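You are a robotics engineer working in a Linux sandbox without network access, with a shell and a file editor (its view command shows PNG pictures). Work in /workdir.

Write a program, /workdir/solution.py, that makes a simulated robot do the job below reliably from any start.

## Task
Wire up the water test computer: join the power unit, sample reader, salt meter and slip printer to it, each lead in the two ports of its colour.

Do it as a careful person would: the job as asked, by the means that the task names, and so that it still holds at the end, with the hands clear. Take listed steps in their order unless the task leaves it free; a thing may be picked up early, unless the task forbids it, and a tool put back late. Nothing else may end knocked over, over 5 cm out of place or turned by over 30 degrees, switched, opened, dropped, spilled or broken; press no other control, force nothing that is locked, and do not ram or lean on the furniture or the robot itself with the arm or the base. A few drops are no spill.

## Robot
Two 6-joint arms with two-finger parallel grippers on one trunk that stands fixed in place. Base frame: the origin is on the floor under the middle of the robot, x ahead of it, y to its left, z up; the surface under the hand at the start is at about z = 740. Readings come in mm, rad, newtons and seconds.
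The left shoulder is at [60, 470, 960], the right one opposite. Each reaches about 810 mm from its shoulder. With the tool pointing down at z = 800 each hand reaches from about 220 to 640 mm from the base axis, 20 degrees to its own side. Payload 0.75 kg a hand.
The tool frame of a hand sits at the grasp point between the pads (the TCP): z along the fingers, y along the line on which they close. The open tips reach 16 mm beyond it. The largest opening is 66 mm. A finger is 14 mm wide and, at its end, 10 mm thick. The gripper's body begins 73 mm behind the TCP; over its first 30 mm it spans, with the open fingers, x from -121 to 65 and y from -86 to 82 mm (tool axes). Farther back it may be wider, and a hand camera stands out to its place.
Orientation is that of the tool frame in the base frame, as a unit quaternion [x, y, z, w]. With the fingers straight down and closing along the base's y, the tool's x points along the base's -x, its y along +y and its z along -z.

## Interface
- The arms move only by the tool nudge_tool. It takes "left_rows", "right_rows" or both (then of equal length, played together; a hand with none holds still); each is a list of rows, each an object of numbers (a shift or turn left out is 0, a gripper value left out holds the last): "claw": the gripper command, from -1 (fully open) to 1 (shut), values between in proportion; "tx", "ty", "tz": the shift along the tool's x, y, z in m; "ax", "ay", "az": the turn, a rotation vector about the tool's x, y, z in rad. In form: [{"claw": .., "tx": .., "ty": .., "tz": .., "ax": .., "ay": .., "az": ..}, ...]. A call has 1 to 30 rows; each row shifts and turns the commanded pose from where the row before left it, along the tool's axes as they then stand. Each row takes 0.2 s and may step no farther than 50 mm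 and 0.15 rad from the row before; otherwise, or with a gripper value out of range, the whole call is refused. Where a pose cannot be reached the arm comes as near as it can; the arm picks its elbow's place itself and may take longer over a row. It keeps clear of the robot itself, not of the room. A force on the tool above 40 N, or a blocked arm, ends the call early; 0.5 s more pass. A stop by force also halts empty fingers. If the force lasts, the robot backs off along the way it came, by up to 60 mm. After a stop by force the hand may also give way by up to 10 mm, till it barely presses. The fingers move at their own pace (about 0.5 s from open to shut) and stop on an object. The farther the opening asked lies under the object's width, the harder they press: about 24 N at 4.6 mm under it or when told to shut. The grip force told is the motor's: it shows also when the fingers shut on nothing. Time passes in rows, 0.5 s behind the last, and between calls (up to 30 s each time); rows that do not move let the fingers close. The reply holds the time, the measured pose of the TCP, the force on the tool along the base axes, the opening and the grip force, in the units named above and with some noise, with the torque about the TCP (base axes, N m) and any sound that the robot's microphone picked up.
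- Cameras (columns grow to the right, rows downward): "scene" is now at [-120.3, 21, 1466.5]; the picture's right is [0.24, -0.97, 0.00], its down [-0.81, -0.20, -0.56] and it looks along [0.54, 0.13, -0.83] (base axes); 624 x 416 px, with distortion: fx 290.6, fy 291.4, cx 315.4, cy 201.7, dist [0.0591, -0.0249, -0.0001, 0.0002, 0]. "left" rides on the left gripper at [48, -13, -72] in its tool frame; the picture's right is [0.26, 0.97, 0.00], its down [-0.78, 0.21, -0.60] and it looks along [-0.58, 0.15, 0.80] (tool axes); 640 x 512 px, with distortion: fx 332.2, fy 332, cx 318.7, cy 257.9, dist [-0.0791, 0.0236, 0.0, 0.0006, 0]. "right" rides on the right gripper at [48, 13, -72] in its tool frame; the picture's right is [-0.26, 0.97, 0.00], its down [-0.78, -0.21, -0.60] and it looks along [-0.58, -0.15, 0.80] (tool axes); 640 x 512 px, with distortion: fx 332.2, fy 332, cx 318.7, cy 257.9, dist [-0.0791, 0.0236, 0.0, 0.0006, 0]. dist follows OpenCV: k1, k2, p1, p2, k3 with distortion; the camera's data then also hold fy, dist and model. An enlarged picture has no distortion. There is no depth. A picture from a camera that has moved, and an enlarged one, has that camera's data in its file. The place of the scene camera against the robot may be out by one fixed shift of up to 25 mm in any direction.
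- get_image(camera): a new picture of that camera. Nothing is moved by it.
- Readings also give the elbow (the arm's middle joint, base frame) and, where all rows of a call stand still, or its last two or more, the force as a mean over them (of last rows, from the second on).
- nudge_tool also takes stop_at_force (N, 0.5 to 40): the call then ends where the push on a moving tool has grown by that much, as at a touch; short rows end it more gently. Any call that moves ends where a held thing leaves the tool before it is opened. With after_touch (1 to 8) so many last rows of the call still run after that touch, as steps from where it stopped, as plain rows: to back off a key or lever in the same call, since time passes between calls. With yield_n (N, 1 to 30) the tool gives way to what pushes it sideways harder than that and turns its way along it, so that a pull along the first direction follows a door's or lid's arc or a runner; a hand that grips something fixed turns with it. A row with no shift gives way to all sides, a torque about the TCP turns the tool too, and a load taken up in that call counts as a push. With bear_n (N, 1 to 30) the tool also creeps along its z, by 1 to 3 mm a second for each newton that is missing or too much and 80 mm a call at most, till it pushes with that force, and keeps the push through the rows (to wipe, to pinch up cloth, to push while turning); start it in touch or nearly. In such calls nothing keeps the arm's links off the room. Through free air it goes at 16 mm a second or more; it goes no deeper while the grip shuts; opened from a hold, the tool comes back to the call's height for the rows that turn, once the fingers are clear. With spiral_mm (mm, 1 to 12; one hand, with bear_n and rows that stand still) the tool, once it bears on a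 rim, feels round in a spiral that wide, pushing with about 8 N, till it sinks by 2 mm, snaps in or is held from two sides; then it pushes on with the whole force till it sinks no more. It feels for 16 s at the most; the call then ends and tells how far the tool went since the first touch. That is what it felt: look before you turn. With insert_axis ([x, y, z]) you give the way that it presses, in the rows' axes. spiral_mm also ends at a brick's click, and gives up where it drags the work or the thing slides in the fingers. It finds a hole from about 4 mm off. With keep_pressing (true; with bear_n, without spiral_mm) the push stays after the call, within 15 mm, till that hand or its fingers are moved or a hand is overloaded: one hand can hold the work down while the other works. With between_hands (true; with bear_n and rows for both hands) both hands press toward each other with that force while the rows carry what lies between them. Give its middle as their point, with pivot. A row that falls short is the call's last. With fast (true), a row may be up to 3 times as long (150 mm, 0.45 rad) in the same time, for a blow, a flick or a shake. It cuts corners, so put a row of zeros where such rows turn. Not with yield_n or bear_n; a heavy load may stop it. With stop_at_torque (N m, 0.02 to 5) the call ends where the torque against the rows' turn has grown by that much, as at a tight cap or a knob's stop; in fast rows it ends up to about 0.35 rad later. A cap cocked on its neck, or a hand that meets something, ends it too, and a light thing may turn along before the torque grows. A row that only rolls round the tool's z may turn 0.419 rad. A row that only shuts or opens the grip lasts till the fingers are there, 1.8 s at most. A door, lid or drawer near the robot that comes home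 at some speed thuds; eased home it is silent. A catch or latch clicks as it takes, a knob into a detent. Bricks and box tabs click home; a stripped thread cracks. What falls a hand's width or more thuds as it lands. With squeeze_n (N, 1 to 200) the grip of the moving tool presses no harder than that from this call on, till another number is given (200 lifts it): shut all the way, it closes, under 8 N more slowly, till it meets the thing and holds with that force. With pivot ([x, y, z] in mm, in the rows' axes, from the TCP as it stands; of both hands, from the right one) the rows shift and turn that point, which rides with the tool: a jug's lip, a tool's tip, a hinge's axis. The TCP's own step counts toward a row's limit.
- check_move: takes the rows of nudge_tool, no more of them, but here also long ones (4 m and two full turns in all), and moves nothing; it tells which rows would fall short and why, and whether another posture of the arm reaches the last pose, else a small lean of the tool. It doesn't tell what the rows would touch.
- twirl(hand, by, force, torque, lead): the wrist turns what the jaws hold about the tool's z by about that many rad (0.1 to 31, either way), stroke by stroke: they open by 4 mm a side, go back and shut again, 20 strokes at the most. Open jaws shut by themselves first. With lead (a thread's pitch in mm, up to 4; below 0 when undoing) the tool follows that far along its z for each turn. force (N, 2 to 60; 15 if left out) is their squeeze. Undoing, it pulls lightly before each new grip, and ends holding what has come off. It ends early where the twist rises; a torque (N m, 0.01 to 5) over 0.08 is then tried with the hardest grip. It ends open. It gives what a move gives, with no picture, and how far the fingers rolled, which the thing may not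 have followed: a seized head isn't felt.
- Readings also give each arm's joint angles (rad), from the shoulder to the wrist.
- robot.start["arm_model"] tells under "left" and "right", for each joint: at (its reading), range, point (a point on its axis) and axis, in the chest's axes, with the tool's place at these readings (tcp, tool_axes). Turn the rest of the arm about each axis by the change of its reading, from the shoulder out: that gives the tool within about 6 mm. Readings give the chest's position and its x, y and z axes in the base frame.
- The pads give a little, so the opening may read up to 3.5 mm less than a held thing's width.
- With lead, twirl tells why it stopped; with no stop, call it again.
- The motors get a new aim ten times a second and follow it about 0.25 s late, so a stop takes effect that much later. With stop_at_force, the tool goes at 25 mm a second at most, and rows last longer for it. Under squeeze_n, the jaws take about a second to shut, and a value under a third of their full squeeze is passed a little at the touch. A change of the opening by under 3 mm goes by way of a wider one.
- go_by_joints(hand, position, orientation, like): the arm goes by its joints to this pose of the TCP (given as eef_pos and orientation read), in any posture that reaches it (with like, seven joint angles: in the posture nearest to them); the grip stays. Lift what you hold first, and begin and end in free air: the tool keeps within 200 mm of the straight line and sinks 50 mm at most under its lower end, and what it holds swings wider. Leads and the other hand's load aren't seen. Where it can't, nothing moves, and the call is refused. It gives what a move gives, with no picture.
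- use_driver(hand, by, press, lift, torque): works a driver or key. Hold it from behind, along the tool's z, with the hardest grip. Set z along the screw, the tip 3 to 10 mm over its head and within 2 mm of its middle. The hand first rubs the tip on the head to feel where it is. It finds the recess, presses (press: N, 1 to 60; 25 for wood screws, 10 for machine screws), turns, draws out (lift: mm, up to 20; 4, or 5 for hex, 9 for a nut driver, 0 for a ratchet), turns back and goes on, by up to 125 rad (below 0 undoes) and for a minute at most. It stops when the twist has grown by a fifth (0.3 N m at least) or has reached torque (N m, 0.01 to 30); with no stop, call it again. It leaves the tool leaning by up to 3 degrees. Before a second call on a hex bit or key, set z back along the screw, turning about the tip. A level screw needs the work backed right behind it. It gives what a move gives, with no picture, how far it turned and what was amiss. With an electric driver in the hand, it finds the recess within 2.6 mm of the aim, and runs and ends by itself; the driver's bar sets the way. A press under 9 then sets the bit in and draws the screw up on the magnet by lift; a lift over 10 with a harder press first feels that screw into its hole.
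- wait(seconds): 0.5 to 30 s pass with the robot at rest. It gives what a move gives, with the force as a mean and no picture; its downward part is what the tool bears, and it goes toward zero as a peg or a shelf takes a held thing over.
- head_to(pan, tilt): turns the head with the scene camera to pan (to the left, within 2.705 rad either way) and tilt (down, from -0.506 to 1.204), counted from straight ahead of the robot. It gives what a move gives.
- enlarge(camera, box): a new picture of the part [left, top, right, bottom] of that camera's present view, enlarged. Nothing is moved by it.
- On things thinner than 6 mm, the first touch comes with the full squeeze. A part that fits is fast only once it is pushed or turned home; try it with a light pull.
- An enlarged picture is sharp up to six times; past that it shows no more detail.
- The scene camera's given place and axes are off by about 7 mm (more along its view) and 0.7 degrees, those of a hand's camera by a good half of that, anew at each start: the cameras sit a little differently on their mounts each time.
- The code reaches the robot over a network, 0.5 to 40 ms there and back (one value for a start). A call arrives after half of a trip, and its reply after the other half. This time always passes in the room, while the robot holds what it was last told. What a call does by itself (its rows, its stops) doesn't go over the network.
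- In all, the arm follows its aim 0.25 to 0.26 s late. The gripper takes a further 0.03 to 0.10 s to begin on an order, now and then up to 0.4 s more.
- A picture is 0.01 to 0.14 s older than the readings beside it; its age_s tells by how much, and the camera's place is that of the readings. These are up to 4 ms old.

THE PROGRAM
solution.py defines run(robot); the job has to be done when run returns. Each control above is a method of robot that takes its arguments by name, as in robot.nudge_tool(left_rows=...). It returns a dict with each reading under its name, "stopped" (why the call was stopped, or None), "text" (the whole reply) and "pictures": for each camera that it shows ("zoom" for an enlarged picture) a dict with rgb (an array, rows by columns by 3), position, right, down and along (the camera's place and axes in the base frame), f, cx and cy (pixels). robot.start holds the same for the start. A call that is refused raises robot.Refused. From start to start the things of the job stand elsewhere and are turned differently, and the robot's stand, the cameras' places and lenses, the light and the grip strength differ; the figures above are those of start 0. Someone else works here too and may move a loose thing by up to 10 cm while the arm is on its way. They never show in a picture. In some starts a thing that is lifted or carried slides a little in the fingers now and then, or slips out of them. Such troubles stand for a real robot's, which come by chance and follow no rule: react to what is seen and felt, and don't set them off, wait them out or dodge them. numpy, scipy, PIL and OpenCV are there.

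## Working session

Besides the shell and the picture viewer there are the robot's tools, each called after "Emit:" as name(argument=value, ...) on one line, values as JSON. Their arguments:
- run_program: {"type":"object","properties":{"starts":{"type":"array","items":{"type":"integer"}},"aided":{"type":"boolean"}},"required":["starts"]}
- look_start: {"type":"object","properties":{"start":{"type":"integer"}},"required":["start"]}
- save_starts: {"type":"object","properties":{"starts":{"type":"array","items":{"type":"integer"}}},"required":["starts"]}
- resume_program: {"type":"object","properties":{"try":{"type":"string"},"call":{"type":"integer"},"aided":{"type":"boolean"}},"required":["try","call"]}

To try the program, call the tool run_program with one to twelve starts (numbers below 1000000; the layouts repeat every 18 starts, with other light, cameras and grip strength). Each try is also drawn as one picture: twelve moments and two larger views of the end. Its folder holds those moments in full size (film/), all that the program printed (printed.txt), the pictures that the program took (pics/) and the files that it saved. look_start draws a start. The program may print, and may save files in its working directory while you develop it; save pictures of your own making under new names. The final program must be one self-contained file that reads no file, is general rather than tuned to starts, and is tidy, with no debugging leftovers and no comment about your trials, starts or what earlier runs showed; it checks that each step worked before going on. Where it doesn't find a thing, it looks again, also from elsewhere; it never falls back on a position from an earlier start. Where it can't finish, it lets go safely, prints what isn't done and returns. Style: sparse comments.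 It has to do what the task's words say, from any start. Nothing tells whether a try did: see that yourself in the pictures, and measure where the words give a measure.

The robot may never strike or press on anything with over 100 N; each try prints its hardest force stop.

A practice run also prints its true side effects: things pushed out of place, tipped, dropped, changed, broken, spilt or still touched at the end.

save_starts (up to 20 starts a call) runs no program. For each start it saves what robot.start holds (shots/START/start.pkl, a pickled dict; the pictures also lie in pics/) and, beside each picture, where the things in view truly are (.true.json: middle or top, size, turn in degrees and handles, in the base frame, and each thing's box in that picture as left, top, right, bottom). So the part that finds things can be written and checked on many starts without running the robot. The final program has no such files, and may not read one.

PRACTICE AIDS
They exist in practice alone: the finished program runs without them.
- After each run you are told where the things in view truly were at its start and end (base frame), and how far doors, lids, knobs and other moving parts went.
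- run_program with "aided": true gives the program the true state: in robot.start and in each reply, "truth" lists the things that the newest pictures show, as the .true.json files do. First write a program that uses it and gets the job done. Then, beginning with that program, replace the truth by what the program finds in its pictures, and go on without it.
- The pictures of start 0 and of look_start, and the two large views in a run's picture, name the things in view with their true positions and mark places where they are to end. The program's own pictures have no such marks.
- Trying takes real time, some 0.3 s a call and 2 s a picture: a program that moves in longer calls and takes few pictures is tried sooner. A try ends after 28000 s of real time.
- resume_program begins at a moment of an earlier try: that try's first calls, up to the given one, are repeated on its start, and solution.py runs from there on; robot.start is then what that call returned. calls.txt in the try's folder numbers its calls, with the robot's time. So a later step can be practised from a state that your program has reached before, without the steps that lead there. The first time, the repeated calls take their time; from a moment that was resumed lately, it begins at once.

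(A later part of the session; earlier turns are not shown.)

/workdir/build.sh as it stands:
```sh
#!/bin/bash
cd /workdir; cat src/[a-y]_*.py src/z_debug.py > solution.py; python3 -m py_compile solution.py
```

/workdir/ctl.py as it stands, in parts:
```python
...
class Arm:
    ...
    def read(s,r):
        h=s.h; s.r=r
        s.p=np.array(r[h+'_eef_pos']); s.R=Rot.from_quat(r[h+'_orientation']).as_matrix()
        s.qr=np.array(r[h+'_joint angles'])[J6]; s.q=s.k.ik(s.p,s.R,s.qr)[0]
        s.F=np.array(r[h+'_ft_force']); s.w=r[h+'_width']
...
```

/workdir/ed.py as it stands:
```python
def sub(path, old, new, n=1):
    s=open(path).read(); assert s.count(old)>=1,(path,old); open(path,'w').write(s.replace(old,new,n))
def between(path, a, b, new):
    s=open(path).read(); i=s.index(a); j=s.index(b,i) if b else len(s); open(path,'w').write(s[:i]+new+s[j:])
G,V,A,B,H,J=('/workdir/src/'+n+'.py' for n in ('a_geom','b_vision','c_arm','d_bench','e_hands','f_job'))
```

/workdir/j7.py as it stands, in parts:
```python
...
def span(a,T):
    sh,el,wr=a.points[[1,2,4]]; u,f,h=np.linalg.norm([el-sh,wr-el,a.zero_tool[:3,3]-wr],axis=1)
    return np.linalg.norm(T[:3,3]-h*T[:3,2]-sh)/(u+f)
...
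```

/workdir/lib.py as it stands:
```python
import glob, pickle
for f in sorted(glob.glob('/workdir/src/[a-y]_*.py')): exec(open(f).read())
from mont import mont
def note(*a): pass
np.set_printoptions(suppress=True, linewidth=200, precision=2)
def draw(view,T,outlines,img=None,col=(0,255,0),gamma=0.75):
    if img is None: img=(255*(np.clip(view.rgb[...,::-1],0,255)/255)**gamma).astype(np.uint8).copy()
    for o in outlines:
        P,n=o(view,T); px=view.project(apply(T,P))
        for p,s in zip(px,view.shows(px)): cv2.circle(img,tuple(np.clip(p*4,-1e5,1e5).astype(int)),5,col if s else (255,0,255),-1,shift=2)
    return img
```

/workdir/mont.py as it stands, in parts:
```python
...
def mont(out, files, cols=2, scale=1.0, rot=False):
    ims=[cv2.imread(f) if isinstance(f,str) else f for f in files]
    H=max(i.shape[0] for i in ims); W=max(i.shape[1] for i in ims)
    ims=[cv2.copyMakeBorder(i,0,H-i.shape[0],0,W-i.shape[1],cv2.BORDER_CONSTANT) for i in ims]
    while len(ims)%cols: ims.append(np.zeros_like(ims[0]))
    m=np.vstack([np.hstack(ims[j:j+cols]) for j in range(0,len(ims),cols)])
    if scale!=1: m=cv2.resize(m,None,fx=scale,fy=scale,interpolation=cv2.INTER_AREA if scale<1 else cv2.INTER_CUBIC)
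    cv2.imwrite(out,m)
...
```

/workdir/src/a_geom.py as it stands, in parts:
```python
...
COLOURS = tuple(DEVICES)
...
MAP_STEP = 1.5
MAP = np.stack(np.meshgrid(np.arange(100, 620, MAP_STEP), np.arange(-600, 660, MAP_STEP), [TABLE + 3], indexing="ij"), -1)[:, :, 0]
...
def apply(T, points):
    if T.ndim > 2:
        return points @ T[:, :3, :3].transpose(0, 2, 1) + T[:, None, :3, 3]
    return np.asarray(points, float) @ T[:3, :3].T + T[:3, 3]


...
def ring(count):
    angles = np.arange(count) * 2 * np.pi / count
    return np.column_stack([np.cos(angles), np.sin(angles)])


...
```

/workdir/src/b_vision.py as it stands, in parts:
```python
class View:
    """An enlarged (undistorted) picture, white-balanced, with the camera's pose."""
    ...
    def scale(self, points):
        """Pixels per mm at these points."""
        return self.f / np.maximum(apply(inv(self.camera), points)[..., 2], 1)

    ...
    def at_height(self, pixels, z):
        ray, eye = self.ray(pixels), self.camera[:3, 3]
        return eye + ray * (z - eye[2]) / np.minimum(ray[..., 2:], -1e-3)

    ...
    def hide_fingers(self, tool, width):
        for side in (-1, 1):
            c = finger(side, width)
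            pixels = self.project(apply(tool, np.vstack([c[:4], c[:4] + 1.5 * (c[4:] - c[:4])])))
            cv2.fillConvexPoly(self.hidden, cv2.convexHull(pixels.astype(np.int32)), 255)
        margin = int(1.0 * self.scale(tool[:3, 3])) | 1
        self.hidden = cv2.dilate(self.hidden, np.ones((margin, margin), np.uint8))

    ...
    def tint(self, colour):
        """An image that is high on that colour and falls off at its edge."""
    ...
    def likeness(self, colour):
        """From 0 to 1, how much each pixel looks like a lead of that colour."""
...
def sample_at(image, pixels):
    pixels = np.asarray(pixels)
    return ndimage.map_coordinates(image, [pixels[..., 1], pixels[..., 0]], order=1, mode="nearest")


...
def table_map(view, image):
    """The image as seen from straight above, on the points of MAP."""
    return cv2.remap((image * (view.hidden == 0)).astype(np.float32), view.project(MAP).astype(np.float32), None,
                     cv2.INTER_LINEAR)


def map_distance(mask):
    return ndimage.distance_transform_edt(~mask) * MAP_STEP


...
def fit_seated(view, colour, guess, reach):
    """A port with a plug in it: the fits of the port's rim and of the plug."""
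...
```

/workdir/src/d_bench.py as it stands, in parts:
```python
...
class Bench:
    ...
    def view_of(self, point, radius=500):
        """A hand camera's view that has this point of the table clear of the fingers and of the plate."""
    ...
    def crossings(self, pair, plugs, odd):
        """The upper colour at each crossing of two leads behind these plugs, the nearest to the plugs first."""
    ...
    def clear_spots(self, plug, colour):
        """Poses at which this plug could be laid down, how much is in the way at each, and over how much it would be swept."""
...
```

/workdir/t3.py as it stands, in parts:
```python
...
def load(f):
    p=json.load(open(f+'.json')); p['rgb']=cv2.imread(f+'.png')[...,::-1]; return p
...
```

```bash
cd /workdir; (python3 t25.py 0 1 2 3 4 5 6 7 8 > /tmp/a.txt; ) & python3 t25.py 9 10 11 12 13 14 15 16 17 > /tmp/b.txt; wait; cat /tmp/a.txt /tmp/b.txt
```

```text
 0 redLw(190,-110,0°r14) redR bluL yelRw(82,-146,0°r14) yelLr(154,34,18°l14) yelL yelR blaR blaL bluRr(118,34,-18°l0) bluR redL
 1 redLw(196,-249,0°r20) redLw(220,-213,0°r0) yelRw(136,-159,0°r14) redR bluRw(192,110,0°l14) bluL blaLw(84,146,18°l14) blaR blaL yelL yelR bluR redLr(177,-105,0°r0) redL
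 2 redLw(173,-213,0°r14) redLw(197,-195,0°r0) redR bluRw(197,129,0°l14) bluL blaLw(113,147,0°l14) blaR blaL yelL yelR bluRr(149,57,0°l14) bluR redLr(137,-69,0°r0) redL
 3 redLw(210,-157,0°r14) redR bluRw(225,220,0°l14) bluL yelRw(78,-157,0°r14) yelL yelR blaR blaL bluRr(169,94,0°l14) bluR redLr(162,-85,0°r14) redL
 4 redLw(223,-213,0°r20) yelRw(96,-159,0°r14) redR bluRw(238,236,0°l14) bluL yelL yelR blaR blaL bluRr(167,92,0°l14) bluR redLr(180,-105,0°r14) redL
 5 redLw(216,-212,0°r14) redR bluRw(214,237,0°l14) bluL yelL yelR blaR blaL bluRr(167,93,0°l14) bluR redLr(186,-104,0°r14) redL
 6 redLw(215,-191,0°r14) redR bluRw(203,168,0°l14) bluL yelL yelR blaR blaL bluRr(160,24,0°l14) bluR redLr(183,-101,0°r14) redL
 7 redLw(210,-150,0°r-15) redRr(121,-420,-72°r-15) redR bluRw(66,66,-18°l20) bluL blaR blaL yelLr(66,30,0°l14) yelL yelRr(150,-60,0°r0) yelR bluR redLr(150,-42,0°r-15) redL
 8 redR bluRw(224,195,0°l0) bluL yelL yelR blaR blaL bluRr(141,69,0°l0) bluR redLr(134,-56,0°r14) redL
 9 redLw(211,-189,-18°r14) redR bluRw(208,170,18°l14) bluL yelLw(135,44,0°l14) blaR blaL yelLr(213,-27,0°l14) yelL yelR bluR redL
10 redLw(211,-223,0°r14) redR bluRw(221,245,0°l20) bluL yelL yelR blaR blaL bluRr(130,47,0°l14) bluR redLr(166,-61,0°r14) redL
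11 redLw(238,-221,0°r20) yelRw(118,-167,0°r14) redR bluL yelL yelR blaR blaL bluRr(97,30,-18°l0) bluR redLr(179,-95,0°r14) redL
12 redLw(187,-98,0°r14) yelRw(164,-188,0°r14) redR bluL yelL yelR blaR blaL bluR redL
13 redLw(197,-100,0°r14) redR bluRw(198,223,0°l14) bluL blaLw(66,205,0°l26) blaRw(98,133,0°l14) yelRw(72,-154,0°r14) yelLr(111,43,0°l14) yelL yelR blaLw(78,169,0°l20) blaR blaL bluRr(147,61,0°l0) bluR redLr(137,-64,0°r14) redL
14 redLw(211,-219,18°r14) redR bluRw(198,122,0°l14) bluL blaLw(78,158,0°l20) blaR blaL yelL yelR bluR redLr(211,-165,0°r14) redL
15 redLw(226,-192,-18°r20) redR bluRw(221,186,0°l14) bluL yelRw(130,-282,-18°r14) yelLw(94,-156,-36°l26) blaLw(86,150,18°l14) blaRr(74,-102,0°r26) blaR blaL yelL yelR bluR redL
16 redLw(238,-236,0°r14) redR bluRw(161,87,0°l14) bluL yelL yelR blaR blaL bluR redLr(180,-110,0°r14) redL
17 redLw(185,-97,0°r14) redR bluRw(199,227,18°l14) bluL yelL yelR blaR blaL bluR redL
```

```bash
cd /workdir; grep -h "plan \|untangle\|crossings\| stand " runs/022_start85/log.txt | cut -c1-135 | sed -n 5,22p; ls runs/022_start85/dbg/0{23,28,31,34,35}.* runs/022_start91/dbg/0{27,30,33}.* runs/022_start86/dbg/0{23,26}.*  | tr '\n' ' '; python3 - <<'E'
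from ba import *
ims=[cv2.imread(f'runs/022_start85/dbg/{n:03d}.jpg') for n in (23,28,31)]
ims=[(255*(i/255)**0.7).astype(np.uint8) for i in ims]
mont('v/m.png',ims,3,0.8)
E
```

```text
#132 p22 stand [205.1 93.3 747.5] 0.39 left <325 150 923 y-160> 45.00
#135 p23 crossings ((yellow, [193.8 71.5 743.0]))
#135 p23 untangle (yellow) 87.71
#136 p23 plan the yellow port of the slip printer <335 -73 747 y-21> right tilt 0.00 cost 15.37 spot <268 -96 747 y0> wish
#163 p27 stand [205.1 93.3 747.5] 0.39 left <325 150 923 y-160> 45.00
#166 p28 crossings ((black, [195.4 70.1 743.0]))
#166 p28 untangle (black) 87.71
#167 p28 plan the black port of the power unit <414 129 747 y-21> left tilt 20.00 cost 19.83 spot <340 246 747 y0> wish
#185 p30 stand [204.5 93.3 747.5] 0.42 left <324 150 923 y-160> 45.00
#188 p31 crossings ((black, [188.5 66.6 743.0]))
#188 p31 untangle (black) 87.22
#189 p31 plan the black port of the computer <337 -4 747 y-21> left tilt 14.00 cost 48.98 spot <364 138 747 y0> wish
#206 p33 stand [214.4 112.6 747.5] 0.18 left <309 122 944 y180> 35.00
#209 p34 crossings ()
#210 p34 stand [291.5 108.5 747.5] 0.00 left <313 118 968 y180> 15.00
#213 p35 crossings ()
#213 p35 untangle () -58.74
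#214 p35 plan the yellow port of the computer <389 69 747 y-18> left tilt 14.00 cost 6.43 spot <352 48 747 y0> 
runs/022_start85/dbg/023.jpg runs/022_start85/dbg/023.pkl runs/022_start85/dbg/028.jpg runs/022_start85/dbg/028.pkl runs/022_start85/dbg/031.jpg runs/022_start85/dbg/031.pkl runs/022_start85/dbg/034.jpg runs/022_start85/dbg/034.pkl runs/022_start85/dbg/035.jpg runs/022_start85/dbg/035.pkl runs/022_start86/dbg/023.jpg runs/022_start86/dbg/023.pkl runs/022_start86/dbg/026.jpg runs/022_start86/dbg/026.pkl runs/022_start91/dbg/027.jpg runs/022_start91/dbg/030.jpg runs/022_start91/dbg/033.jpg 
```

View /workdir/v/m.png

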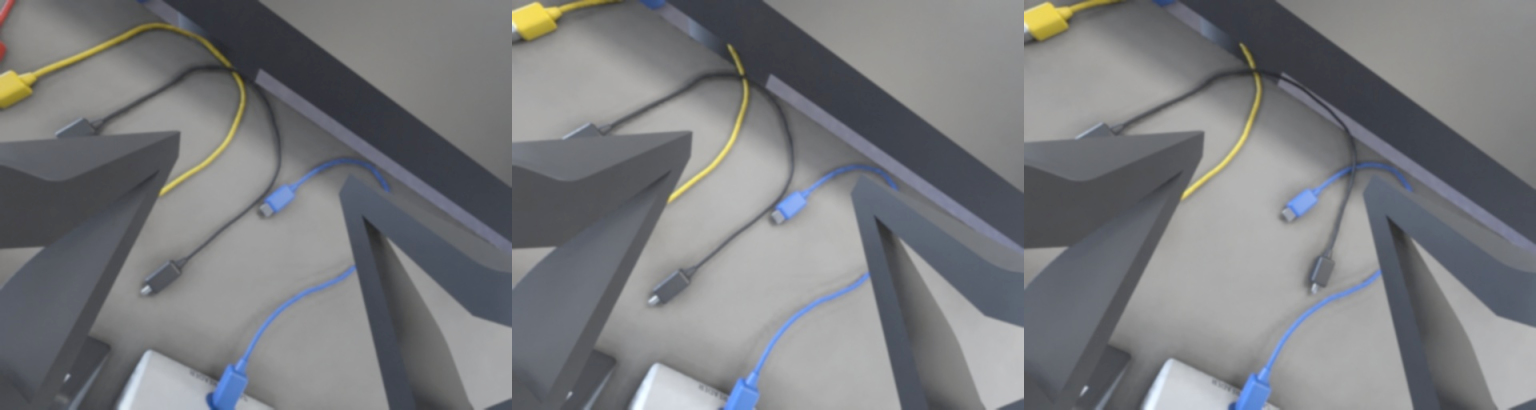

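```bash
cd /workdir; python3 - <<'E'
from ba import *
ims=[]
for n,c in ((23,(298,88)),(28,(290,95)),(31,(290,90))):
    d=pickle.load(open(f'runs/022_start85/dbg/{n:03d}.pkl','rb')); v=View(d['pic'],d['camera'])
    for im in (d['pic']['rgb'][...,::-1]*1.6, np.repeat(v.tint('yellow')[...,None],3,2)*3):
        ims.append(cv2.resize(np.clip(im[c[1]-25:c[1]+25,c[0]-25:c[0]+25],0,255).astype(np.uint8),(250,250),interpolation=cv2.INTER_NEAREST))
    print(v.scale(v.at_height(np.array(c,float),743)))
mont('v/m.png',ims,6,1)
E
```

```text
1.1026746087386252
1.1176695731400583
1.1160724280001182
```

View /workdir/v/m.png

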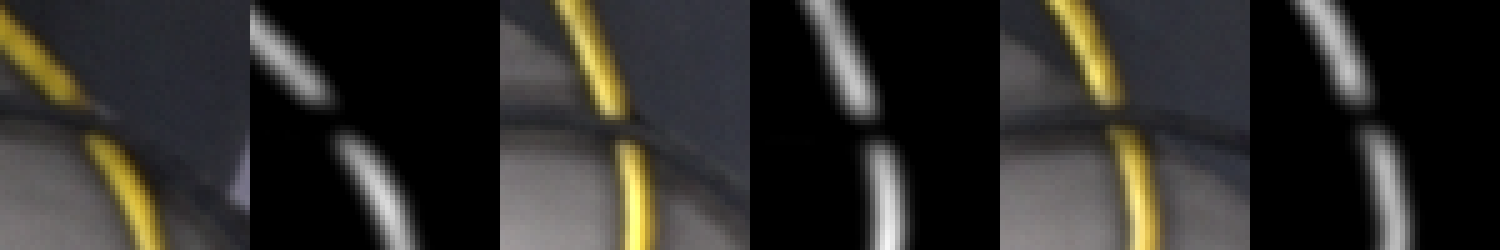

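```bash
cd /workdir; cat > e5.py <<'E'
from ed import *
between(V,'def search_crossings(','def fit_seated(','''def search_gaps(view, colour, over, allowed):
    """Where the lead of this colour is broken by the lead of another that lies over it."""
    tint, grey = table_map(view, view.tint(colour)), table_map(view, view.grey)
    masks = {c: table_map(view, view.likeness(c)) > 0.6 for c in COLOURS[1:] if c != over}
    labels, count = ndimage.label(masks.pop(colour) & (tint > 0.5 * ndimage.maximum_filter(tint, 9)), np.ones((3, 3)))
    pieces = [map_distance(labels == k) for k in range(1, count + 1) if np.sum(labels == k) > 12]
    clear = (map_distance(np.any([grey < 1, *masks.values()], 0)) > 4) & (grey < 0.75 * ndimage.maximum_filter(grey, 9)) & allowed(MAP)
    spans = [np.maximum(a, b) + 100 * ~clear for a, b in itertools.combinations(pieces, 2)]
    return [MAP.reshape(-1, 3)[span.argmin()] for span in spans if span.min() < 8]


def search_crossings(view, bright, dark, allowed):
    """Where these two leads cross: round such a place their colours take turns."""
    masks = {colour: table_map(view, view.likeness(colour)) > 0.6 for colour in COLOURS[1:]}
    grey = table_map(view, view.grey)
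    masks["black"] = (grey < 0.68 * ndimage.grey_closing(grey, 7)) & (map_distance(np.any([grey < 1, *masks.values()], 0)) > 3.5)
    cells = np.argwhere((map_distance(masks[bright]) < 3) & (map_distance(masks[dark]) < 16) & allowed(MAP))
    signs, votes = masks[bright] * 1.0 - masks[dark], np.zeros(MAP.shape[:2])
    for cell, radius in itertools.product(cells, (11, 15, 19, 24, 30, 36)):
        around = sample_at(signs, cell[::-1] + ring(150) * radius / MAP_STEP)
        around = around[np.abs(around) > 0.5] > 0
        votes[tuple(cell)] += np.sum(around != np.roll(around, 1)) == 4
    labels, count = ndimage.label(ndimage.binary_dilation(votes >= 3, iterations=5))
    spots = [votes * (labels == k) for k in range(1, count + 1)]
    return [MAP[spot == spot.max()].mean(0) for spot in spots if np.sum(spot >= 3) > 5]


''')
E
python3 e5.py; cat > cr2.py <<'E'
from ba import *
import os
for f in sorted(glob.glob('runs/0[12]*/log.txt')):
    run=f.split('/')[1]; L=open(f).read().split('\n')
    pl=[l for l in L if ' ports (' in l]
    for i,l in enumerate(L):
        if ' crossings ' not in l: continue
        n=int(l.split()[1][1:]); p=f'runs/{run}/dbg/{n:03d}.pkl'
        if not os.path.exists(p): continue
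        X=np.median(np.array(re.findall(r'<(\S+) (\S+) \S+ y',pl[0]),float)[:,0])
        d=pickle.load(open(p,'rb')); v=View(d['pic'],d['camera']); v.hide_fingers(d['tool'],d['width'])
        al=lambda p:(p[...,0]<X-18)&(p[...,0]>X-360)
        fm=lambda q:[(int(X-a[0]),int(a[1])) for a in q]
        u=[m for m in L[i:i+4] if ' untangle ' in m]
        print(run,'L%d'%(int(run.split('start')[1])%18),n,'gaps',fm(search_gaps(v,'yellow','black',al)),'votes',fm(search_crossings(v,'yellow','black',al)),u[0].split('untangle')[1] if u else '')
E
python3 cr2.py
```

```text
012_start0 L0 4 gaps [] votes [] 
012_start0 L0 25 gaps [] votes [] 
013_start7 L7 8 gaps [(173, -67)] votes [] 
013_start9 L9 4 gaps [] votes [] 
013_start9 L9 8 gaps [] votes [] 
016_start9 L9 4 gaps [] votes [] 
016_start9 L9 8 gaps [] votes [] 
017_start2 L2 4 gaps [(289, -19)] votes [(287, -20)] 
017_start33 L15 4 gaps [] votes [] 
018_start37 L1 4 gaps [(224, 46)] votes [(222, 47)] 
018_start39 L3 8 gaps [] votes [] 
018_start43 L7 8 gaps [] votes [] 
018_start48 L12 4 gaps [] votes [] 
020_start36 L0 3 gaps [] votes [(261, 120)] 
020_start36 L0 4 gaps [] votes [(258, 119)] 
020_start45 L9 3 gaps [(246, 70)] votes [(245, 69), (143, 84)] 
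020_start45 L9 4 gaps [(248, 75)] votes [(247, 75), (148, 89)] 
020_start49 L13 3 gaps [(302, 76)] votes [(301, 77)] 
020_start49 L13 4 gaps [] votes [] 
020_start50 L14 3 gaps [(261, 45)] votes [(260, 44)] 
020_start50 L14 4 gaps [(261, 46)] votes [(259, 46)] 
020_start51 L15 3 gaps [] votes [(223, 91)] 
020_start51 L15 4 gaps [] votes [(224, 91)] 
020_start55 L1 3 gaps [(255, 85)] votes [(255, 87)] 
020_start55 L1 4 gaps [(261, 87)] votes [(261, 87)] 
020_start56 L2 7 gaps [] votes [] 
020_start56 L2 8 gaps [] votes [] 
020_start57 L3 3 gaps [] votes [(172, 3)] 
020_start57 L3 4 gaps [] votes [(169, 9)] 
020_start61 L7 7 gaps [] votes [] 
020_start61 L7 8 gaps [] votes [] 
021_start59 L5 27 gaps [] votes []  () -103.13
021_start59 L5 28 gaps [] votes []  () -103.13
021_start63 L9 55 gaps [(238, 67)] votes [(236, 67), (133, 82)]  (yellow, black) -48.61
021_start63 L9 60 gaps [(282, 90)] votes []  (yellow) 28.86
021_start63 L9 63 gaps [(273, 72)] votes [(310, -27)]  (yellow) 38.94
021_start69 L15 57 gaps [] votes [(213, 90)]  (yellow) 74.49
021_start73 L1 94 gaps [(241, 96)] votes [(241, 96)]  (black) -99.94
021_start79 L7 56 gaps [] votes []  () 66.29
022_start80 L8 21 gaps [] votes []  () -84.89
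022_start80 L8 22 gaps [] votes []  () -84.89
022_start84 L12 23 gaps [] votes []  () -64.31
022_start85 L13 23 gaps [(307, 72)] votes [(304, 84)]  (yellow) 87.71
022_start85 L13 28 gaps [(305, 75)] votes [(301, 83)]  (black) 87.71
022_start85 L13 31 gaps [(310, 70)] votes [(308, 80)]  (black) 87.22
022_start85 L13 34 gaps [] votes []  () -58.74
022_start85 L13 35 gaps [] votes []  () -58.74
022_start86 L14 23 gaps [(261, 46)] votes [(260, 41)]  (black) 64.80
022_start86 L14 26 gaps [(259, 48)] votes [(259, 49)]  (black) 64.80
022_start87 L15 23 gaps [] votes [(221, 89)]  (yellow) 75.12
022_start87 L15 30 gaps [] votes []  () -53.39
```

```bash
cd /workdir; cat > e6.py <<'E'
from ed import *
between(B,'    def crossings(','    def clear_spots(','''    def crossings(self, pair, plugs):
        """The upper colour at each crossing of two leads behind these plugs, the nearest to the plugs first."""
        bright, dark = sorted(pair, key=lambda colour: colour == "black")
        middle = np.mean([plug[:3, 3] for plug in plugs], 0)
        for back in (170, 90):
            view = self.view_of(np.mean([apply(plug, [-back, 0, 0]) for plug in plugs], 0))
            gaps = search_gaps(view, bright, dark, self.on_table)
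            found = [(dark, gap) for gap in gaps]
            found += [(bright, place) for place in search_crossings(view, bright, dark, self.on_table)
                      if all(np.linalg.norm(place - gap) > 35 for gap in gaps)]
            note("crossings", found)
            if found:
                break
        return [upper for upper, place in sorted(found, key=lambda f: np.linalg.norm(f[1] - middle))]

''')
between(J,'''        fresh = not self.uppers''','''        note("untangle"''','''        if not self.uppers and self.untanglings < 3:
            uppers = self.bench.crossings((left.colour, right.colour), (left.plug, right.plug))
            crossed = overlap + 20 * (len(uppers) % 2) > 0
            # The black lead is seen more surely where it lies on top.
            self.uppers = sorted(uppers, key=lambda colour: colour != "black")[:1] if crossed else uppers[:2]
        else:
            crossed = overlap > 0
            self.uppers = self.uppers[len(self.uppers) % 2 != crossed:]
        uppers = self.uppers
''')
E
python3 e6.py; ./build.sh; sed -n '/def untangle/,/def next_move/p' src/f_job.py; python3 t25.py 9 13
```

```text
    def untangle(self, left, right):
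        """The move that takes the upper of two crossed leads off the lower, if they are crossed."""
        if left.plug is None or right.plug is None or self.untanglings > 8:
            return None
        self.untanglings += 1
        if left.plug[0, 3] > right.plug[0, 3]:
            overlap = (inv(left.plug) @ right.plug)[1, 3]
        else:
            overlap = -(inv(right.plug) @ left.plug)[1, 3]
        if not self.uppers and self.untanglings < 3:
            uppers = self.bench.crossings((left.colour, right.colour), (left.plug, right.plug))
            crossed = overlap + 20 * (len(uppers) % 2) > 0
            # The black lead is seen more surely where it lies on top.
            self.uppers = sorted(uppers, key=lambda colour: colour != "black")[:1] if crossed else uppers[:2]
        else:
            crossed = overlap > 0
            self.uppers = self.uppers[len(self.uppers) % 2 != crossed:]
        uppers = self.uppers
        note("untangle", uppers, overlap)
        if not crossed and len(set(uppers)) < 2:
            self.untanglings = np.inf
            return None
        upper, lower = (right, left) if uppers[:1] == [right.colour] else (left, right)
        side = 1 if (upper is left) == crossed else -1
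        if crossed and len(set(uppers)) < 2 and side * (upper.place[1, 3] - lower.plug[1, 3]) > 40:
            return self.toward(upper)
        beyond = lambda spots: side * (inv(lower.plug) @ spots)[..., 1, 3]
        outer, = (p for p in self.bench.ports_of(upper.colour) if p is not upper)
        if crossed and outer.plug is not None and beyond(outer.plug) < 100 and outer.waits < 3:
            return self.plan(outer, lambda spots: excess((130 - beyond(spots)) / 4))
        return self.plan(upper, lambda spots: ((beyond(spots) - 55) / 7) ** 2)

    def next_move(self):
Traceback (most recent call last):
  File "/workdir/t25.py", line 36, in <module>
    try: m=job.next_move()
           ~~~~~~~~~~~~~^^
  File "<string>", line 200, in next_move
  File "<string>", line 177, in untangle
TypeError: slice indices must be integers or None or have an __index__ method
```

Emit:
run_program(starts=[105,81,97,90,92,96])

```text
start 105: the program crashed; ended at 189 s after 149 calls; force stops 0; side effects: none; picture: runs/023_start105/film.png
truly, at the start (base frame, mm): blue lead middle [248.0, 426.0, 742.0]; blue plug middle [376.0, 490.0, 747.0], turned -96.0 degrees; blue plug middle [360.0, 337.0, 747.0], turned -96.0 degrees; black lead middle [336.0, 28.0, 743.0]; black plug middle [414.0, 151.0, 747.0], turned -66.0 degrees; black plug middle [475.0, 10.0, 747.0], turned -67.0 degrees; yellow lead middle [285.0, 17.0, 744.0]; yellow plug middle [422.0, 68.0, 747.0], turned -100.0 degrees; yellow plug middle [390.0, -77.0, 747.0], turned -99.0 degrees; red lead middle [332.0, -165.0, 743.0]; red plug middle [468.0, -116.0, 747.0], turned -102.0 degrees; red plug middle [436.0, -266.0, 747.0], turned -102.0 degrees; sample reader middle [600.0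, 328.0, 791.0], turned -93.0 degrees; power unit middle [588.0, 478.0, 783.0], turned -87.0 degrees; salt meter middle [605.0, -122.0, 780.0], turned -90.0 degrees; test computer middle [597.0, 96.0, 877.0], turned -90.0 degrees
truly, at the end (base frame, mm): blue lead middle [327.0, 357.0, 751.0]; blue plug middle [510.0, 332.0, 780.0], turned -93.0 degrees; blue plug middle [313.0, 248.0, 747.0], turned -128.0 degrees; black lead middle [336.0, 28.0, 743.0]; black plug middle [414.0, 151.0, 747.0], turned -66.0 degrees; black plug middle [475.0, 10.0, 747.0], turned -67.0 degrees; yellow lead middle [259.0, -52.0, 744.0]; yellow plug middle [419.0, 63.0, 747.0], turned -72.0 degrees; yellow plug middle [312.0, -195.0, 748.0], turned -105.0 degrees; red lead middle [338.0, -166.0, 751.0]; red plug middle [327.0, -73.0, 747.0], turned -58.0 degrees; red plug middle [517.0, -122.0, 780.0], turned -90.0 degrees; power unit middle [588.0, 478.0, 783.0], turned -87.0 degrees; reagent tablet box middle [350.0, 790.0, 748.0], turned 7.0 degrees; sample reader middle [600.0, 328.0, 791.0], turned -93.0 degrees; slip printer middle [598.0, -278.0, 805.0], turned -96.0 degrees
truly, parts that move: white mailer right inner wall turns from 90 (shut) to 0 (open) degrees: 0 at the start, 0 to 0 on the way, 0 at the end

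Traceback (most recent call last):
  File "solution.py", line 1755, in run
    try: _run(_Robot(robot))
         ~~~~^^^^^^^^^^^^^^^
  File "solution.py", line 1663, in run
    job.work()
    ~~~~~~~~^^
  File "solution.py", line 1650, in work
    self.plug_in()
    ~~~~~~~~~~~~^^
  File "solution.py", line 1608, in plug_in
    move = self.next_move()
  File "solution.py", line 1598, in next_move
    move = port in pair and self.untangle(*pair) or self.toward(port)
                            ~~~~~~~~~~~~~^^^^^^^
  File "solution.py", line 1575, in untangle
    self.uppers = self.uppers[len(self.uppers) % 2 != crossed:]
                  ~~~~~~~~~~~^^^^^^^^^^^^^^^^^^^^^^^^^^^^^^^^^^
TypeError: slice indices must be integers or None or have an __index__ method

start 81: the program crashed; ended at 216 s after 166 calls; force stops 1, the hardest at 40 N; side effects: none; picture: runs/023_start81/film.png
truly, at the start (base frame, mm): blue lead middle [328.0, 405.0, 743.0]; blue plug middle [430.0, 505.0, 747.0], turned -78.0 degrees; blue plug middle [461.0, 354.0, 747.0], turned -78.0 degrees; black lead middle [356.0, 121.0, 744.0]; black plug middle [422.0, 249.0, 747.0], turned -60.0 degrees; black plug middle [498.0, 116.0, 747.0], turned -61.0 degrees; yellow lead middle [373.0, 4.0, 744.0]; yellow plug middle [502.0, 67.0, 748.0], turned -97.0 degrees; yellow plug middle [486.0, -86.0, 747.0], turned -96.0 degrees; red lead middle [334.0, -246.0, 743.0]; red plug middle [444.0, -152.0, 747.0], turned -82.0 degrees; red plug middle [466.0, -305.0, 747.0], turned -82.0 degrees; salt meter middle [626.0, -123.0, 780.0], turned -89.0 degrees; test computer middle [637.0, 102.0, 877.0], turned -84.0 degrees; slip printer middle [634.0, -275.0, 805.0], turned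 -88.0 degrees; sample reader middle [635.0, 341.0, 791.0], turned -87.0 degrees
truly, at the end (base frame, mm): blue lead middle [366.0, 365.0, 752.0]; blue plug middle [544.0, 337.0, 780.0], turned -88.0 degrees; blue plug middle [376.0, 289.0, 747.0], turned -105.0 degrees; black lead middle [333.0, 127.0, 744.0]; black plug middle [420.0, 248.0, 747.0], turned -59.0 degrees; black plug middle [465.0, 107.0, 747.0], turned -69.0 degrees; yellow lead middle [310.0, -10.0, 742.0]; yellow plug middle [357.0, 98.0, 747.0], turned -87.0 degrees; yellow plug middle [486.0, -86.0, 747.0], turned -99.0 degrees; red lead middle [363.0, -182.0, 751.0]; red plug middle [350.0, -98.0, 747.0], turned -57.0 degrees; red plug middle [538.0, -125.0, 780.0], turned -89.0 degrees; reagent tablet box middle [400.0, 790.0, 748.0], turned 7.0 degrees; power unit middle [656.0, 491.0, 783.0], turned -90.0 degrees; sample reader middle [635.0, 341.0, 791.0], turned -87.0 degrees; slip printer middle [634.0, -275.0, 805.0], turned -88.0 degrees
truly, parts that move: white mailer right inner wall turns from 90 (shut) to 0 (open) degrees: 0 at the start, 0 to 0 on the way, 0 at the end

Traceback (most recent call last):
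  File "solution.py", line 1755, in run
    try: _run(_Robot(robot))
         ~~~~^^^^^^^^^^^^^^^
  File "solution.py", line 1663, in run
    job.work()
    ~~~~~~~~^^
  File "solution.py", line 1650, in work
    self.plug_in()
    ~~~~~~~~~~~~^^
  File "solution.py", line 1608, in plug_in
    move = self.next_move()
  File "solution.py", line 1598, in next_move
    move = port in pair and self.untangle(*pair) or self.toward(port)
                            ~~~~~~~~~~~~~^^^^^^^
  File "solution.py", line 1575, in untangle
    self.uppers = self.uppers[len(self.uppers) % 2 != crossed:]
                  ~~~~~~~~~~~^^^^^^^^^^^^^^^^^^^^^^^^^^^^^^^^^^
TypeError: slice indices must be integers or None or have an __index__ method

start 97: the program ran to its end; ended at 773 s after 602 calls; force stops 2, the hardest at 40 N; side effects: none; picture: runs/023_start97/film.png
truly, at the start (base frame, mm): blue lead middle [254.0, 195.0, 743.0]; blue plug middle [367.0, 282.0, 747.0], turned -85.0 degrees; blue plug middle [380.0, 129.0, 747.0], turned -85.0 degrees; black lead middle [173.0, 86.0, 744.0]; black plug middle [294.0, 154.0, 748.0], turned -96.0 degrees; black plug middle [291.0, -2.0, 747.0], turned -97.0 degrees; yellow lead middle [220.0, 39.0, 743.0]; yellow plug middle [364.0, 28.0, 747.0], turned -126.0 degrees; yellow plug middle [272.0, -95.0, 747.0], turned -127.0 degrees; red lead middle [118.0, -272.0, 739.0]; red plug middle [249.0, -212.0, 747.0], turned -97.0 degrees; red plug middle [230.0, -364.0, 747.0], turned -97.0 degrees; salt meter middle [490.0, -231.0, 780.0], turned -95.0 degrees; test computer middle [505.0, 0.0, 877.0], turned -90.0 degrees; sample reader middle [492.0, 248.0, 791.0], turned -87.0 degrees; slip printer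 middle [496.0, -382.0, 805.0], turned -93.0 degrees
truly, at the end (base frame, mm): blue lead middle [306.0, 106.0, 755.0]; blue plug middle [401.0, 242.0, 780.0], turned -87.0 degrees; blue plug middle [414.0, -31.0, 780.0], turned -91.0 degrees; black lead middle [313.0, 246.0, 758.0]; black plug middle [403.0, 400.0, 780.0], turned -90.0 degrees; black plug middle [414.0, 93.0, 779.0], turned -91.0 degrees; yellow lead middle [310.0, -231.0, 758.0]; yellow plug middle [417.0, -93.0, 780.0], turned -90.0 degrees; yellow plug middle [408.0, -378.0, 780.0], turned -92.0 degrees; red lead middle [301.0, -100.0, 756.0]; red plug middle [417.0, 31.0, 780.0], turned -90.0 degrees; red plug middle [403.0, -223.0, 780.0], turned -95.0 degrees; slip printer middle [496.0, -382.0, 805.0], turned -93.0 degrees; power unit middle [493.0, 399.0, 783.0], turned -91.0 degrees; reagent tablet box middle [250.0, 690.0, 748.0], turned 7.0 degrees; sample reader middle [492.0, 248.0, 791.0], turned -87.0 degrees
Trouble: the red plug lies otherwise than it seemed.
All four leads are plugged in.

start 90: the program crashed; ended at 194 s after 149 calls; force stops 0; side effects: none; picture: runs/023_start90/film.png
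truly, at the start (base frame, mm): blue lead middle [258.0, 400.0, 743.0]; blue plug middle [399.0, 420.0, 747.0], turned -115.0 degrees; blue plug middle [335.0, 280.0, 747.0], turned -115.0 degrees; black lead middle [325.0, 88.0, 743.0]; black plug middle [395.0, 211.0, 747.0], turned -60.0 degrees; black plug middle [469.0, 77.0, 747.0], turned -66.0 degrees; yellow lead middle [286.0, 43.0, 744.0]; yellow plug middle [386.0, 149.0, 747.0], turned -75.0 degrees; yellow plug middle [424.0, -1.0, 747.0], turned -76.0 degrees; red lead middle [306.0, -227.0, 743.0]; red plug middle [431.0, -154.0, 747.0], turned -92.0 degrees; red plug middle [426.0, -308.0, 747.0], turned -92.0 degrees; test computer middle [605.0, 50.0, 877.0], turned -90.0 degrees; sample reader middle [578.0, 295.0, 791.0], turned -90.0 degrees
truly, at the end (base frame, mm): blue lead middle [308.0, 327.0, 751.0]; blue plug middle [488.0, 295.0, 780.0], turned -90.0 degrees; blue plug middle [307.0, 238.0, 747.0], turned -115.0 degrees; black lead middle [325.0, 88.0, 743.0]; black plug middle [395.0, 211.0, 747.0], turned -60.0 degrees; black plug middle [469.0, 77.0, 747.0], turned -66.0 degrees; yellow lead middle [297.0, -4.0, 747.0]; yellow plug middle [387.0, 147.0, 747.0], turned -63.0 degrees; yellow plug middle [429.0, -112.0, 747.0], turned -94.0 degrees; red lead middle [332.0, -186.0, 751.0]; red plug middle [326.0, -71.0, 747.0], turned -54.0 degrees; red plug middle [517.0, -172.0, 780.0], turned -90.0 degrees; power unit middle [575.0, 454.0, 783.0], turned -83.0 degrees; reagent tablet box middle [350.0, 740.0, 748.0], turned 7.0 degrees; sample reader middle [578.0, 295.0, 791.0], turned -90.0 degrees; slip printer middle [601.0, -317.0, 805.0], turned -87.0 degrees

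Traceback (most recent call last):
  File "solution.py", line 1755, in run
    try: _run(_Robot(robot))
         ~~~~^^^^^^^^^^^^^^^
  File "solution.py", line 1663, in run
    job.work()
    ~~~~~~~~^^
  File "solution.py", line 1650, in work
    self.plug_in()
    ~~~~~~~~~~~~^^
  File "solution.py", line 1608, in plug_in
    move = self.next_move()
  File "solution.py", line 1598, in next_move
    move = port in pair and self.untangle(*pair) or self.toward(port)
                            ~~~~~~~~~~~~~^^^^^^^
  File "solution.py", line 1575, in untangle
    self.uppers = self.uppers[len(self.uppers) % 2 != crossed:]
                  ~~~~~~~~~~~^^^^^^^^^^^^^^^^^^^^^^^^^^^^^^^^^^
TypeError: slice indices must be integers or None or have an __index__ method

start 92: the program crashed; ended at 213 s after 168 calls; force stops 0; side effects: none; picture: runs/023_start92/film.png
truly, at the start (base frame, mm): blue lead middle [210.0, 312.0, 743.0]; blue plug middle [324.0, 399.0, 747.0], turned -85.0 degrees; blue plug middle [336.0, 245.0, 747.0], turned -85.0 degrees; black lead middle [239.0, 22.0, 744.0]; black plug middle [367.0, 87.0, 747.0], turned -96.0 degrees; black plug middle [351.0, -66.0, 747.0], turned -95.0 degrees; yellow lead middle [255.0, -72.0, 743.0]; yellow plug middle [388.0, -16.0, 747.0], turned -99.0 degrees; yellow plug middle [363.0, -168.0, 747.0], turned -99.0 degrees; red lead middle [249.0, -307.0, 743.0]; red plug middle [370.0, -227.0, 747.0], turned -89.0 degrees; red plug middle [373.0, -381.0, 747.0], turned -89.0 degrees; sample reader middle [543.0, 245.0, 791.0], turned -87.0 degrees; test computer middle [552.0, 9.0, 877.0], turned -90.0 degrees; salt meter middle [528.0, -221.0, 780.0], turned -93.0 degrees; power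 unit middle [534.0, 417.0, 783.0], turned -81.0 degrees
truly, at the end (base frame, mm): blue lead middle [272.0, 243.0, 751.0]; blue plug middle [453.0, 240.0, 780.0], turned -87.0 degrees; blue plug middle [284.0, 143.0, 747.0], turned -111.0 degrees; black lead middle [244.0, 64.0, 747.0]; black plug middle [364.0, 166.0, 747.0], turned -90.0 degrees; black plug middle [352.0, -65.0, 747.0], turned -105.0 degrees; yellow lead middle [255.0, -71.0, 743.0]; yellow plug middle [388.0, -16.0, 747.0], turned -99.0 degrees; yellow plug middle [363.0, -168.0, 747.0], turned -102.0 degrees; red lead middle [259.0, -250.0, 751.0]; red plug middle [262.0, -168.0, 747.0], turned -72.0 degrees; red plug middle [440.0, -217.0, 780.0], turned -93.0 degrees; reagent tablet box middle [300.0, 690.0, 748.0], turned 7.0 degrees; power unit middle [534.0, 417.0, 783.0], turned -81.0 degrees; slip printer middle [536.0, -376.0, 805.0], turned -96.0 degrees; white mailer right inner wall middle [319.0, 807.0, 741.0], turned to 0.0 degrees (shut 90.0, open 0.0)
truly, parts that move: white mailer right inner wall turns from 90 (shut) to 0 (open) degrees: 0 at the start, 0 to 0 on the way, 0 at the end

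Traceback (most recent call last):
  File "solution.py", line 1755, in run
    try: _run(_Robot(robot))
         ~~~~^^^^^^^^^^^^^^^
  File "solution.py", line 1663, in run
    job.work()
    ~~~~~~~~^^
  File "solution.py", line 1650, in work
    self.plug_in()
    ~~~~~~~~~~~~^^
  File "solution.py", line 1608, in plug_in
    move = self.next_move()
  File "solution.py", line 1598, in next_move
    move = port in pair and self.untangle(*pair) or self.toward(port)
                            ~~~~~~~~~~~~~^^^^^^^
  File "solution.py", line 1575, in untangle
    self.uppers = self.uppers[len(self.uppers) % 2 != crossed:]
                  ~~~~~~~~~~~^^^^^^^^^^^^^^^^^^^^^^^^^^^^^^^^^^
TypeError: slice indices must be integers or None or have an __index__ method

start 96: the program ran to its end; ended at 839 s after 647 calls; force stops 13, the hardest at 40 N; side effects: none; picture: runs/023_start96/film.png
truly, at the start (base frame, mm): blue lead middle [269.0, 285.0, 744.0]; blue plug middle [389.0, 363.0, 747.0], turned -90.0 degrees; blue plug middle [389.0, 209.0, 747.0], turned -89.0 degrees; black lead middle [326.0, 200.0, 743.0]; black plug middle [464.0, 236.0, 747.0], turned -108.0 degrees; black plug middle [417.0, 90.0, 747.0], turned -108.0 degrees; yellow lead middle [332.0, -41.0, 743.0]; yellow plug middle [452.0, 41.0, 747.0], turned -88.0 degrees; yellow plug middle [457.0, -113.0, 747.0], turned -88.0 degrees; red lead middle [275.0, -259.0, 743.0]; red plug middle [396.0, -178.0, 747.0], turned -88.0 degrees; red plug middle [400.0, -332.0, 747.0], turned -88.0 degrees; salt meter middle [582.0, -177.0, 780.0], turned -91.0 degrees; test computer middle [590.0, 48.0, 877.0], turned -85.0 degrees; slip printer middle [580.0, -324.0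, 805.0], turned -91.0 degrees
truly, at the end (base frame, mm): blue lead middle [402.0, 143.0, 757.0]; blue plug middle [508.0, 280.0, 780.0], turned -86.0 degrees; blue plug middle [503.0, 10.0, 780.0], turned -86.0 degrees; black lead middle [395.0, 261.0, 756.0]; black plug middle [499.0, 419.0, 780.0], turned -67.0 degrees; black plug middle [492.0, 133.0, 779.0], turned -86.0 degrees; yellow lead middle [395.0, -186.0, 759.0]; yellow plug middle [510.0, -52.0, 780.0], turned -84.0 degrees; yellow plug middle [492.0, -323.0, 780.0], turned -91.0 degrees; red lead middle [386.0, -57.0, 757.0]; red plug middle [500.0, 71.0, 780.0], turned -85.0 degrees; red plug middle [494.0, -176.0, 780.0], turned -91.0 degrees; power unit middle [582.0, 454.0, 783.0], turned -67.0 degrees; reagent tablet box middle [350.0, 740.0, 748.0], turned 7.0 degrees; slip printer middle [580.0, -324.0, 805.0], turned -91.0 degrees; sample reader middle [598.0, 287.0, 791.0], turned -86.0 degrees
Trouble: the plug did not snap into the yellow port of the computer.
Trouble: the plug did not snap into the black port of the power unit.
Trouble: the red plug lies otherwise than it seemed.
All four leads are plugged in.
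```

```bash
cd /workdir; python3 - <<'E'
from ed import *
sub(J,'self.uppers[len(self.uppers) % 2 != crossed:]','self.uppers if len(self.uppers) % 2 == crossed else self.uppers[1:]')
E
./build.sh; python3 t25.py 9 13 0; python3 st1.py 023_start96 023_start97 2>/dev/null| cut -c1-125
```

```text
 9 redLw(211,-189,-18°r14) redR bluRw(208,170,18°l14) bluL yelLw(135,44,0°l14) blaR blaL yelLr(213,-27,0°l14) yelL yelR bluR redL
13 redLw(197,-100,0°r14) redR bluRw(198,223,0°l14) bluL blaLw(66,205,0°l26) blaRw(98,133,0°l14) yelRw(72,-154,0°r14) yelLr(111,43,0°l14) yelL yelR blaLw(78,169,0°l20) blaR blaL bluRr(147,61,0°l0) bluR redLr(137,-64,0°r14) redL
 0 redLw(190,-110,0°r14) redR bluL yelRw(82,-146,0°r14) yelLr(154,34,18°l14) yelL yelR blaR blaL bluRr(118,34,-18°l0) bluR redL
96 red    salt r20 dz -0.9 s 0.76 0.82 held x -1.6 z  2.5 p -4.0 s 0.95 | e3 s5 b0 snap at [15.2 -0.8 -0.8] F [-20. -12.]
96 blue   samp l14 dz -4.2 s 0.96 0.93 held x  0.3 z  0.4 p -2.2 s 0.97 | e10 s2 b0 snap at [10.   0.4 -1.5] F [-25.  10.]
96 yellow comp r44 dz -2.4 s 0.73 0.87 held x -3.7 z  2.7 p -1.9 s 0.72 FAIL
96 yellow comp r38 dz  0.9 s 0.93 0.66 held x -0.7 z  2.8 p -7.8 s 0.73 | e11 s14 b2 snap at [17.4 -1.3 -3.4] F [-22. -23.]
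96 yellow slip r20 dz -10.4 s 0.71 0.91 held x -0.9 z  1.4 p -1.5 s 0.82 | e3 s4 b0 snap at [14.5 -0.3 -1.3] F [-22.  -8.]
96 black  comp l20 dz -0.7 s 0.86 0.88 held x  1.5 z -0.2 p -2.2 s 0.84 | e7 s4 b0 snap at [12.1  0.4 -2.3] F [-24.  18.]
96 black  powe l20 dz -3.9 s 0.88 0.90 held x  0.8 z  1.3 p -1.4 s 0.97 FAIL
96 black  powe l14 dz  1.4 s 0.68 0.86 held x -1.1 z -0.1 p -2.0 s 0.97 | e4 s2 b0 snap at [10.5 -0.  -1.4] F [-22.   1.]
96 blue   comp l32 dz  2.8 s 0.84 0.94 held x -0.7 z -0.4 p -1.7 s 0.97 | e10 s5 b0 snap at [10.9  0.4 -1.9] F [-3. -8.]
96 red    comp l26 dz  0.8 s 0.96 0.98 held x -1.2 z  0.0 p -6.5 s 0.97 | e3 s4 b0 snap at [14.3  0.8 -1. ] F [-25.  24.]
97 red    salt r14 dz  2.7 s 0.97 0.98 held x -2.0 z -0.3 p  0.5 s 0.97 | e2 s4 b0 snap at [15.6 -1.2 -1.6] F [-20. -11.]
97 blue   samp l26 dz  0.9 s 0.96 0.99 held x -0.1 z  0.9 p -1.3 s 0.98 | e8 s1 b0 snap at [ 8.4  0.6 -1. ] F [-12.   6.]
97 black  comp l20 dz -2.4 s 0.71 0.84 held x -1.4 z  2.1 p -1.8 s 0.87 | e4 s4 b0 snap at [11.5  0.8 -1.9] F [-17.  16.]
97 black  powe l14 dz -3.8 s 0.72 0.89 held x  0.3 z  1.5 p -2.0 s 0.86 | e3 s2 b0 snap at [11.3  0.6 -1.3] F [-19.   2.]
97 yellow comp r14 dz -3.7 s 0.97 0.98 held x  0.4 z  1.0 p  0.2 s 0.98 | e3 s5 b0 snap at [15.9 -0.7 -2.3] F [-21. -21.]
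97 yellow slip r14 dz -0.8 s 0.95 0.97 held x  1.2 z -0.2 p  6.3 s 0.94 | e3 s2 b0 snap at [13.7 -0.4 -1. ] F [-20.  -5.]
97 blue   comp l38 dz  3.7 s 0.97 0.91 held x  0.5 z  1.3 p  0.0 s 0.95 | e6 s5 b0 snap at [10.2  0.3 -1.3] F [ 0. -4.]
97 red    comp l20 dz  1.9 s 0.95 0.83 held x -0.7 z  0.2 p  7.2 s 0.92 | e3 s7 b0 snap at [14.8 -0.1 -1. ] F [-21.  24.]
```

```bash
cd /workdir; grep -n "plan \|Trouble" runs/023_start96/log.txt | cut -c1-140
```

```text
11:#34 p2 plan the red port of the computer <427 -188 747 y0> right tilt 14.00 cost 9.66 spot <328 -186 747 y0> wish
20:#51 p4 plan the red port of the salt meter <432 -346 747 y0> right tilt 20.00 cost 0.95 spot None 
51:#86 p12 plan the blue port of the computer <423 206 747 y0> left tilt 14.00 cost 9.45 spot <364 156 747 y0> wish
61:#104 p14 plan the blue port of the sample reader <424 363 747 y0> left tilt 14.00 cost 0.34 spot None 
101:#151 p24 plan the yellow port of the computer <486 34 747 y0> right tilt 44.00 cost 5.09 spot None 
187:Trouble: the plug did not snap into the yellow port of the computer.
192:#247 p42 plan the yellow port of the computer <448 -59 747 y-30> right tilt 38.00 cost 1.00 spot None 
264:#318 p59 plan the yellow port of the slip printer <492 -122 747 y3> right tilt 20.00 cost 0.02 spot None 
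294:#353 p67 plan the black port of the computer <452 84 747 y-18> left tilt 20.00 cost 0.02 spot None 
328:#393 p76 plan the black port of the power unit <500 234 747 y-18> left tilt 20.00 cost 0.70 spot None 
376:Trouble: the plug did not snap into the black port of the power unit.
380:#453 p92 plan the blue port of the computer <444 160 747 y-9> left tilt 14.00 cost 8.56 spot <376 120 747 y0> wish
388:#470 p94 plan the black port of the power unit <436 392 747 y45> left tilt 14.00 cost 0.88 spot None 
416:#505 p103 plan the blue port of the computer <379 112 747 y-24> left tilt 14.00 cost 12.56 spot <388 120 747 y0> 
423:#522 p105 plan the blue port of the computer <385 112 747 y-21> left tilt 32.00 cost 12.57 spot None 
461:#564 p113 plan the red port of the computer <285 -106 747 y72> right tilt 0.00 cost 17.36 spot <388 -6 747 y18> 
463:Trouble: the red plug lies otherwise than it seemed.
465:#573 p114 plan the red port of the computer <298 -115 742 y75> right tilt -15.00 cost 25.10 spot <376 -60 747 y0> 
471:#590 p116 plan the red port of the computer <370 -49 747 y18> left tilt 26.00 cost 7.63 spot None 
```

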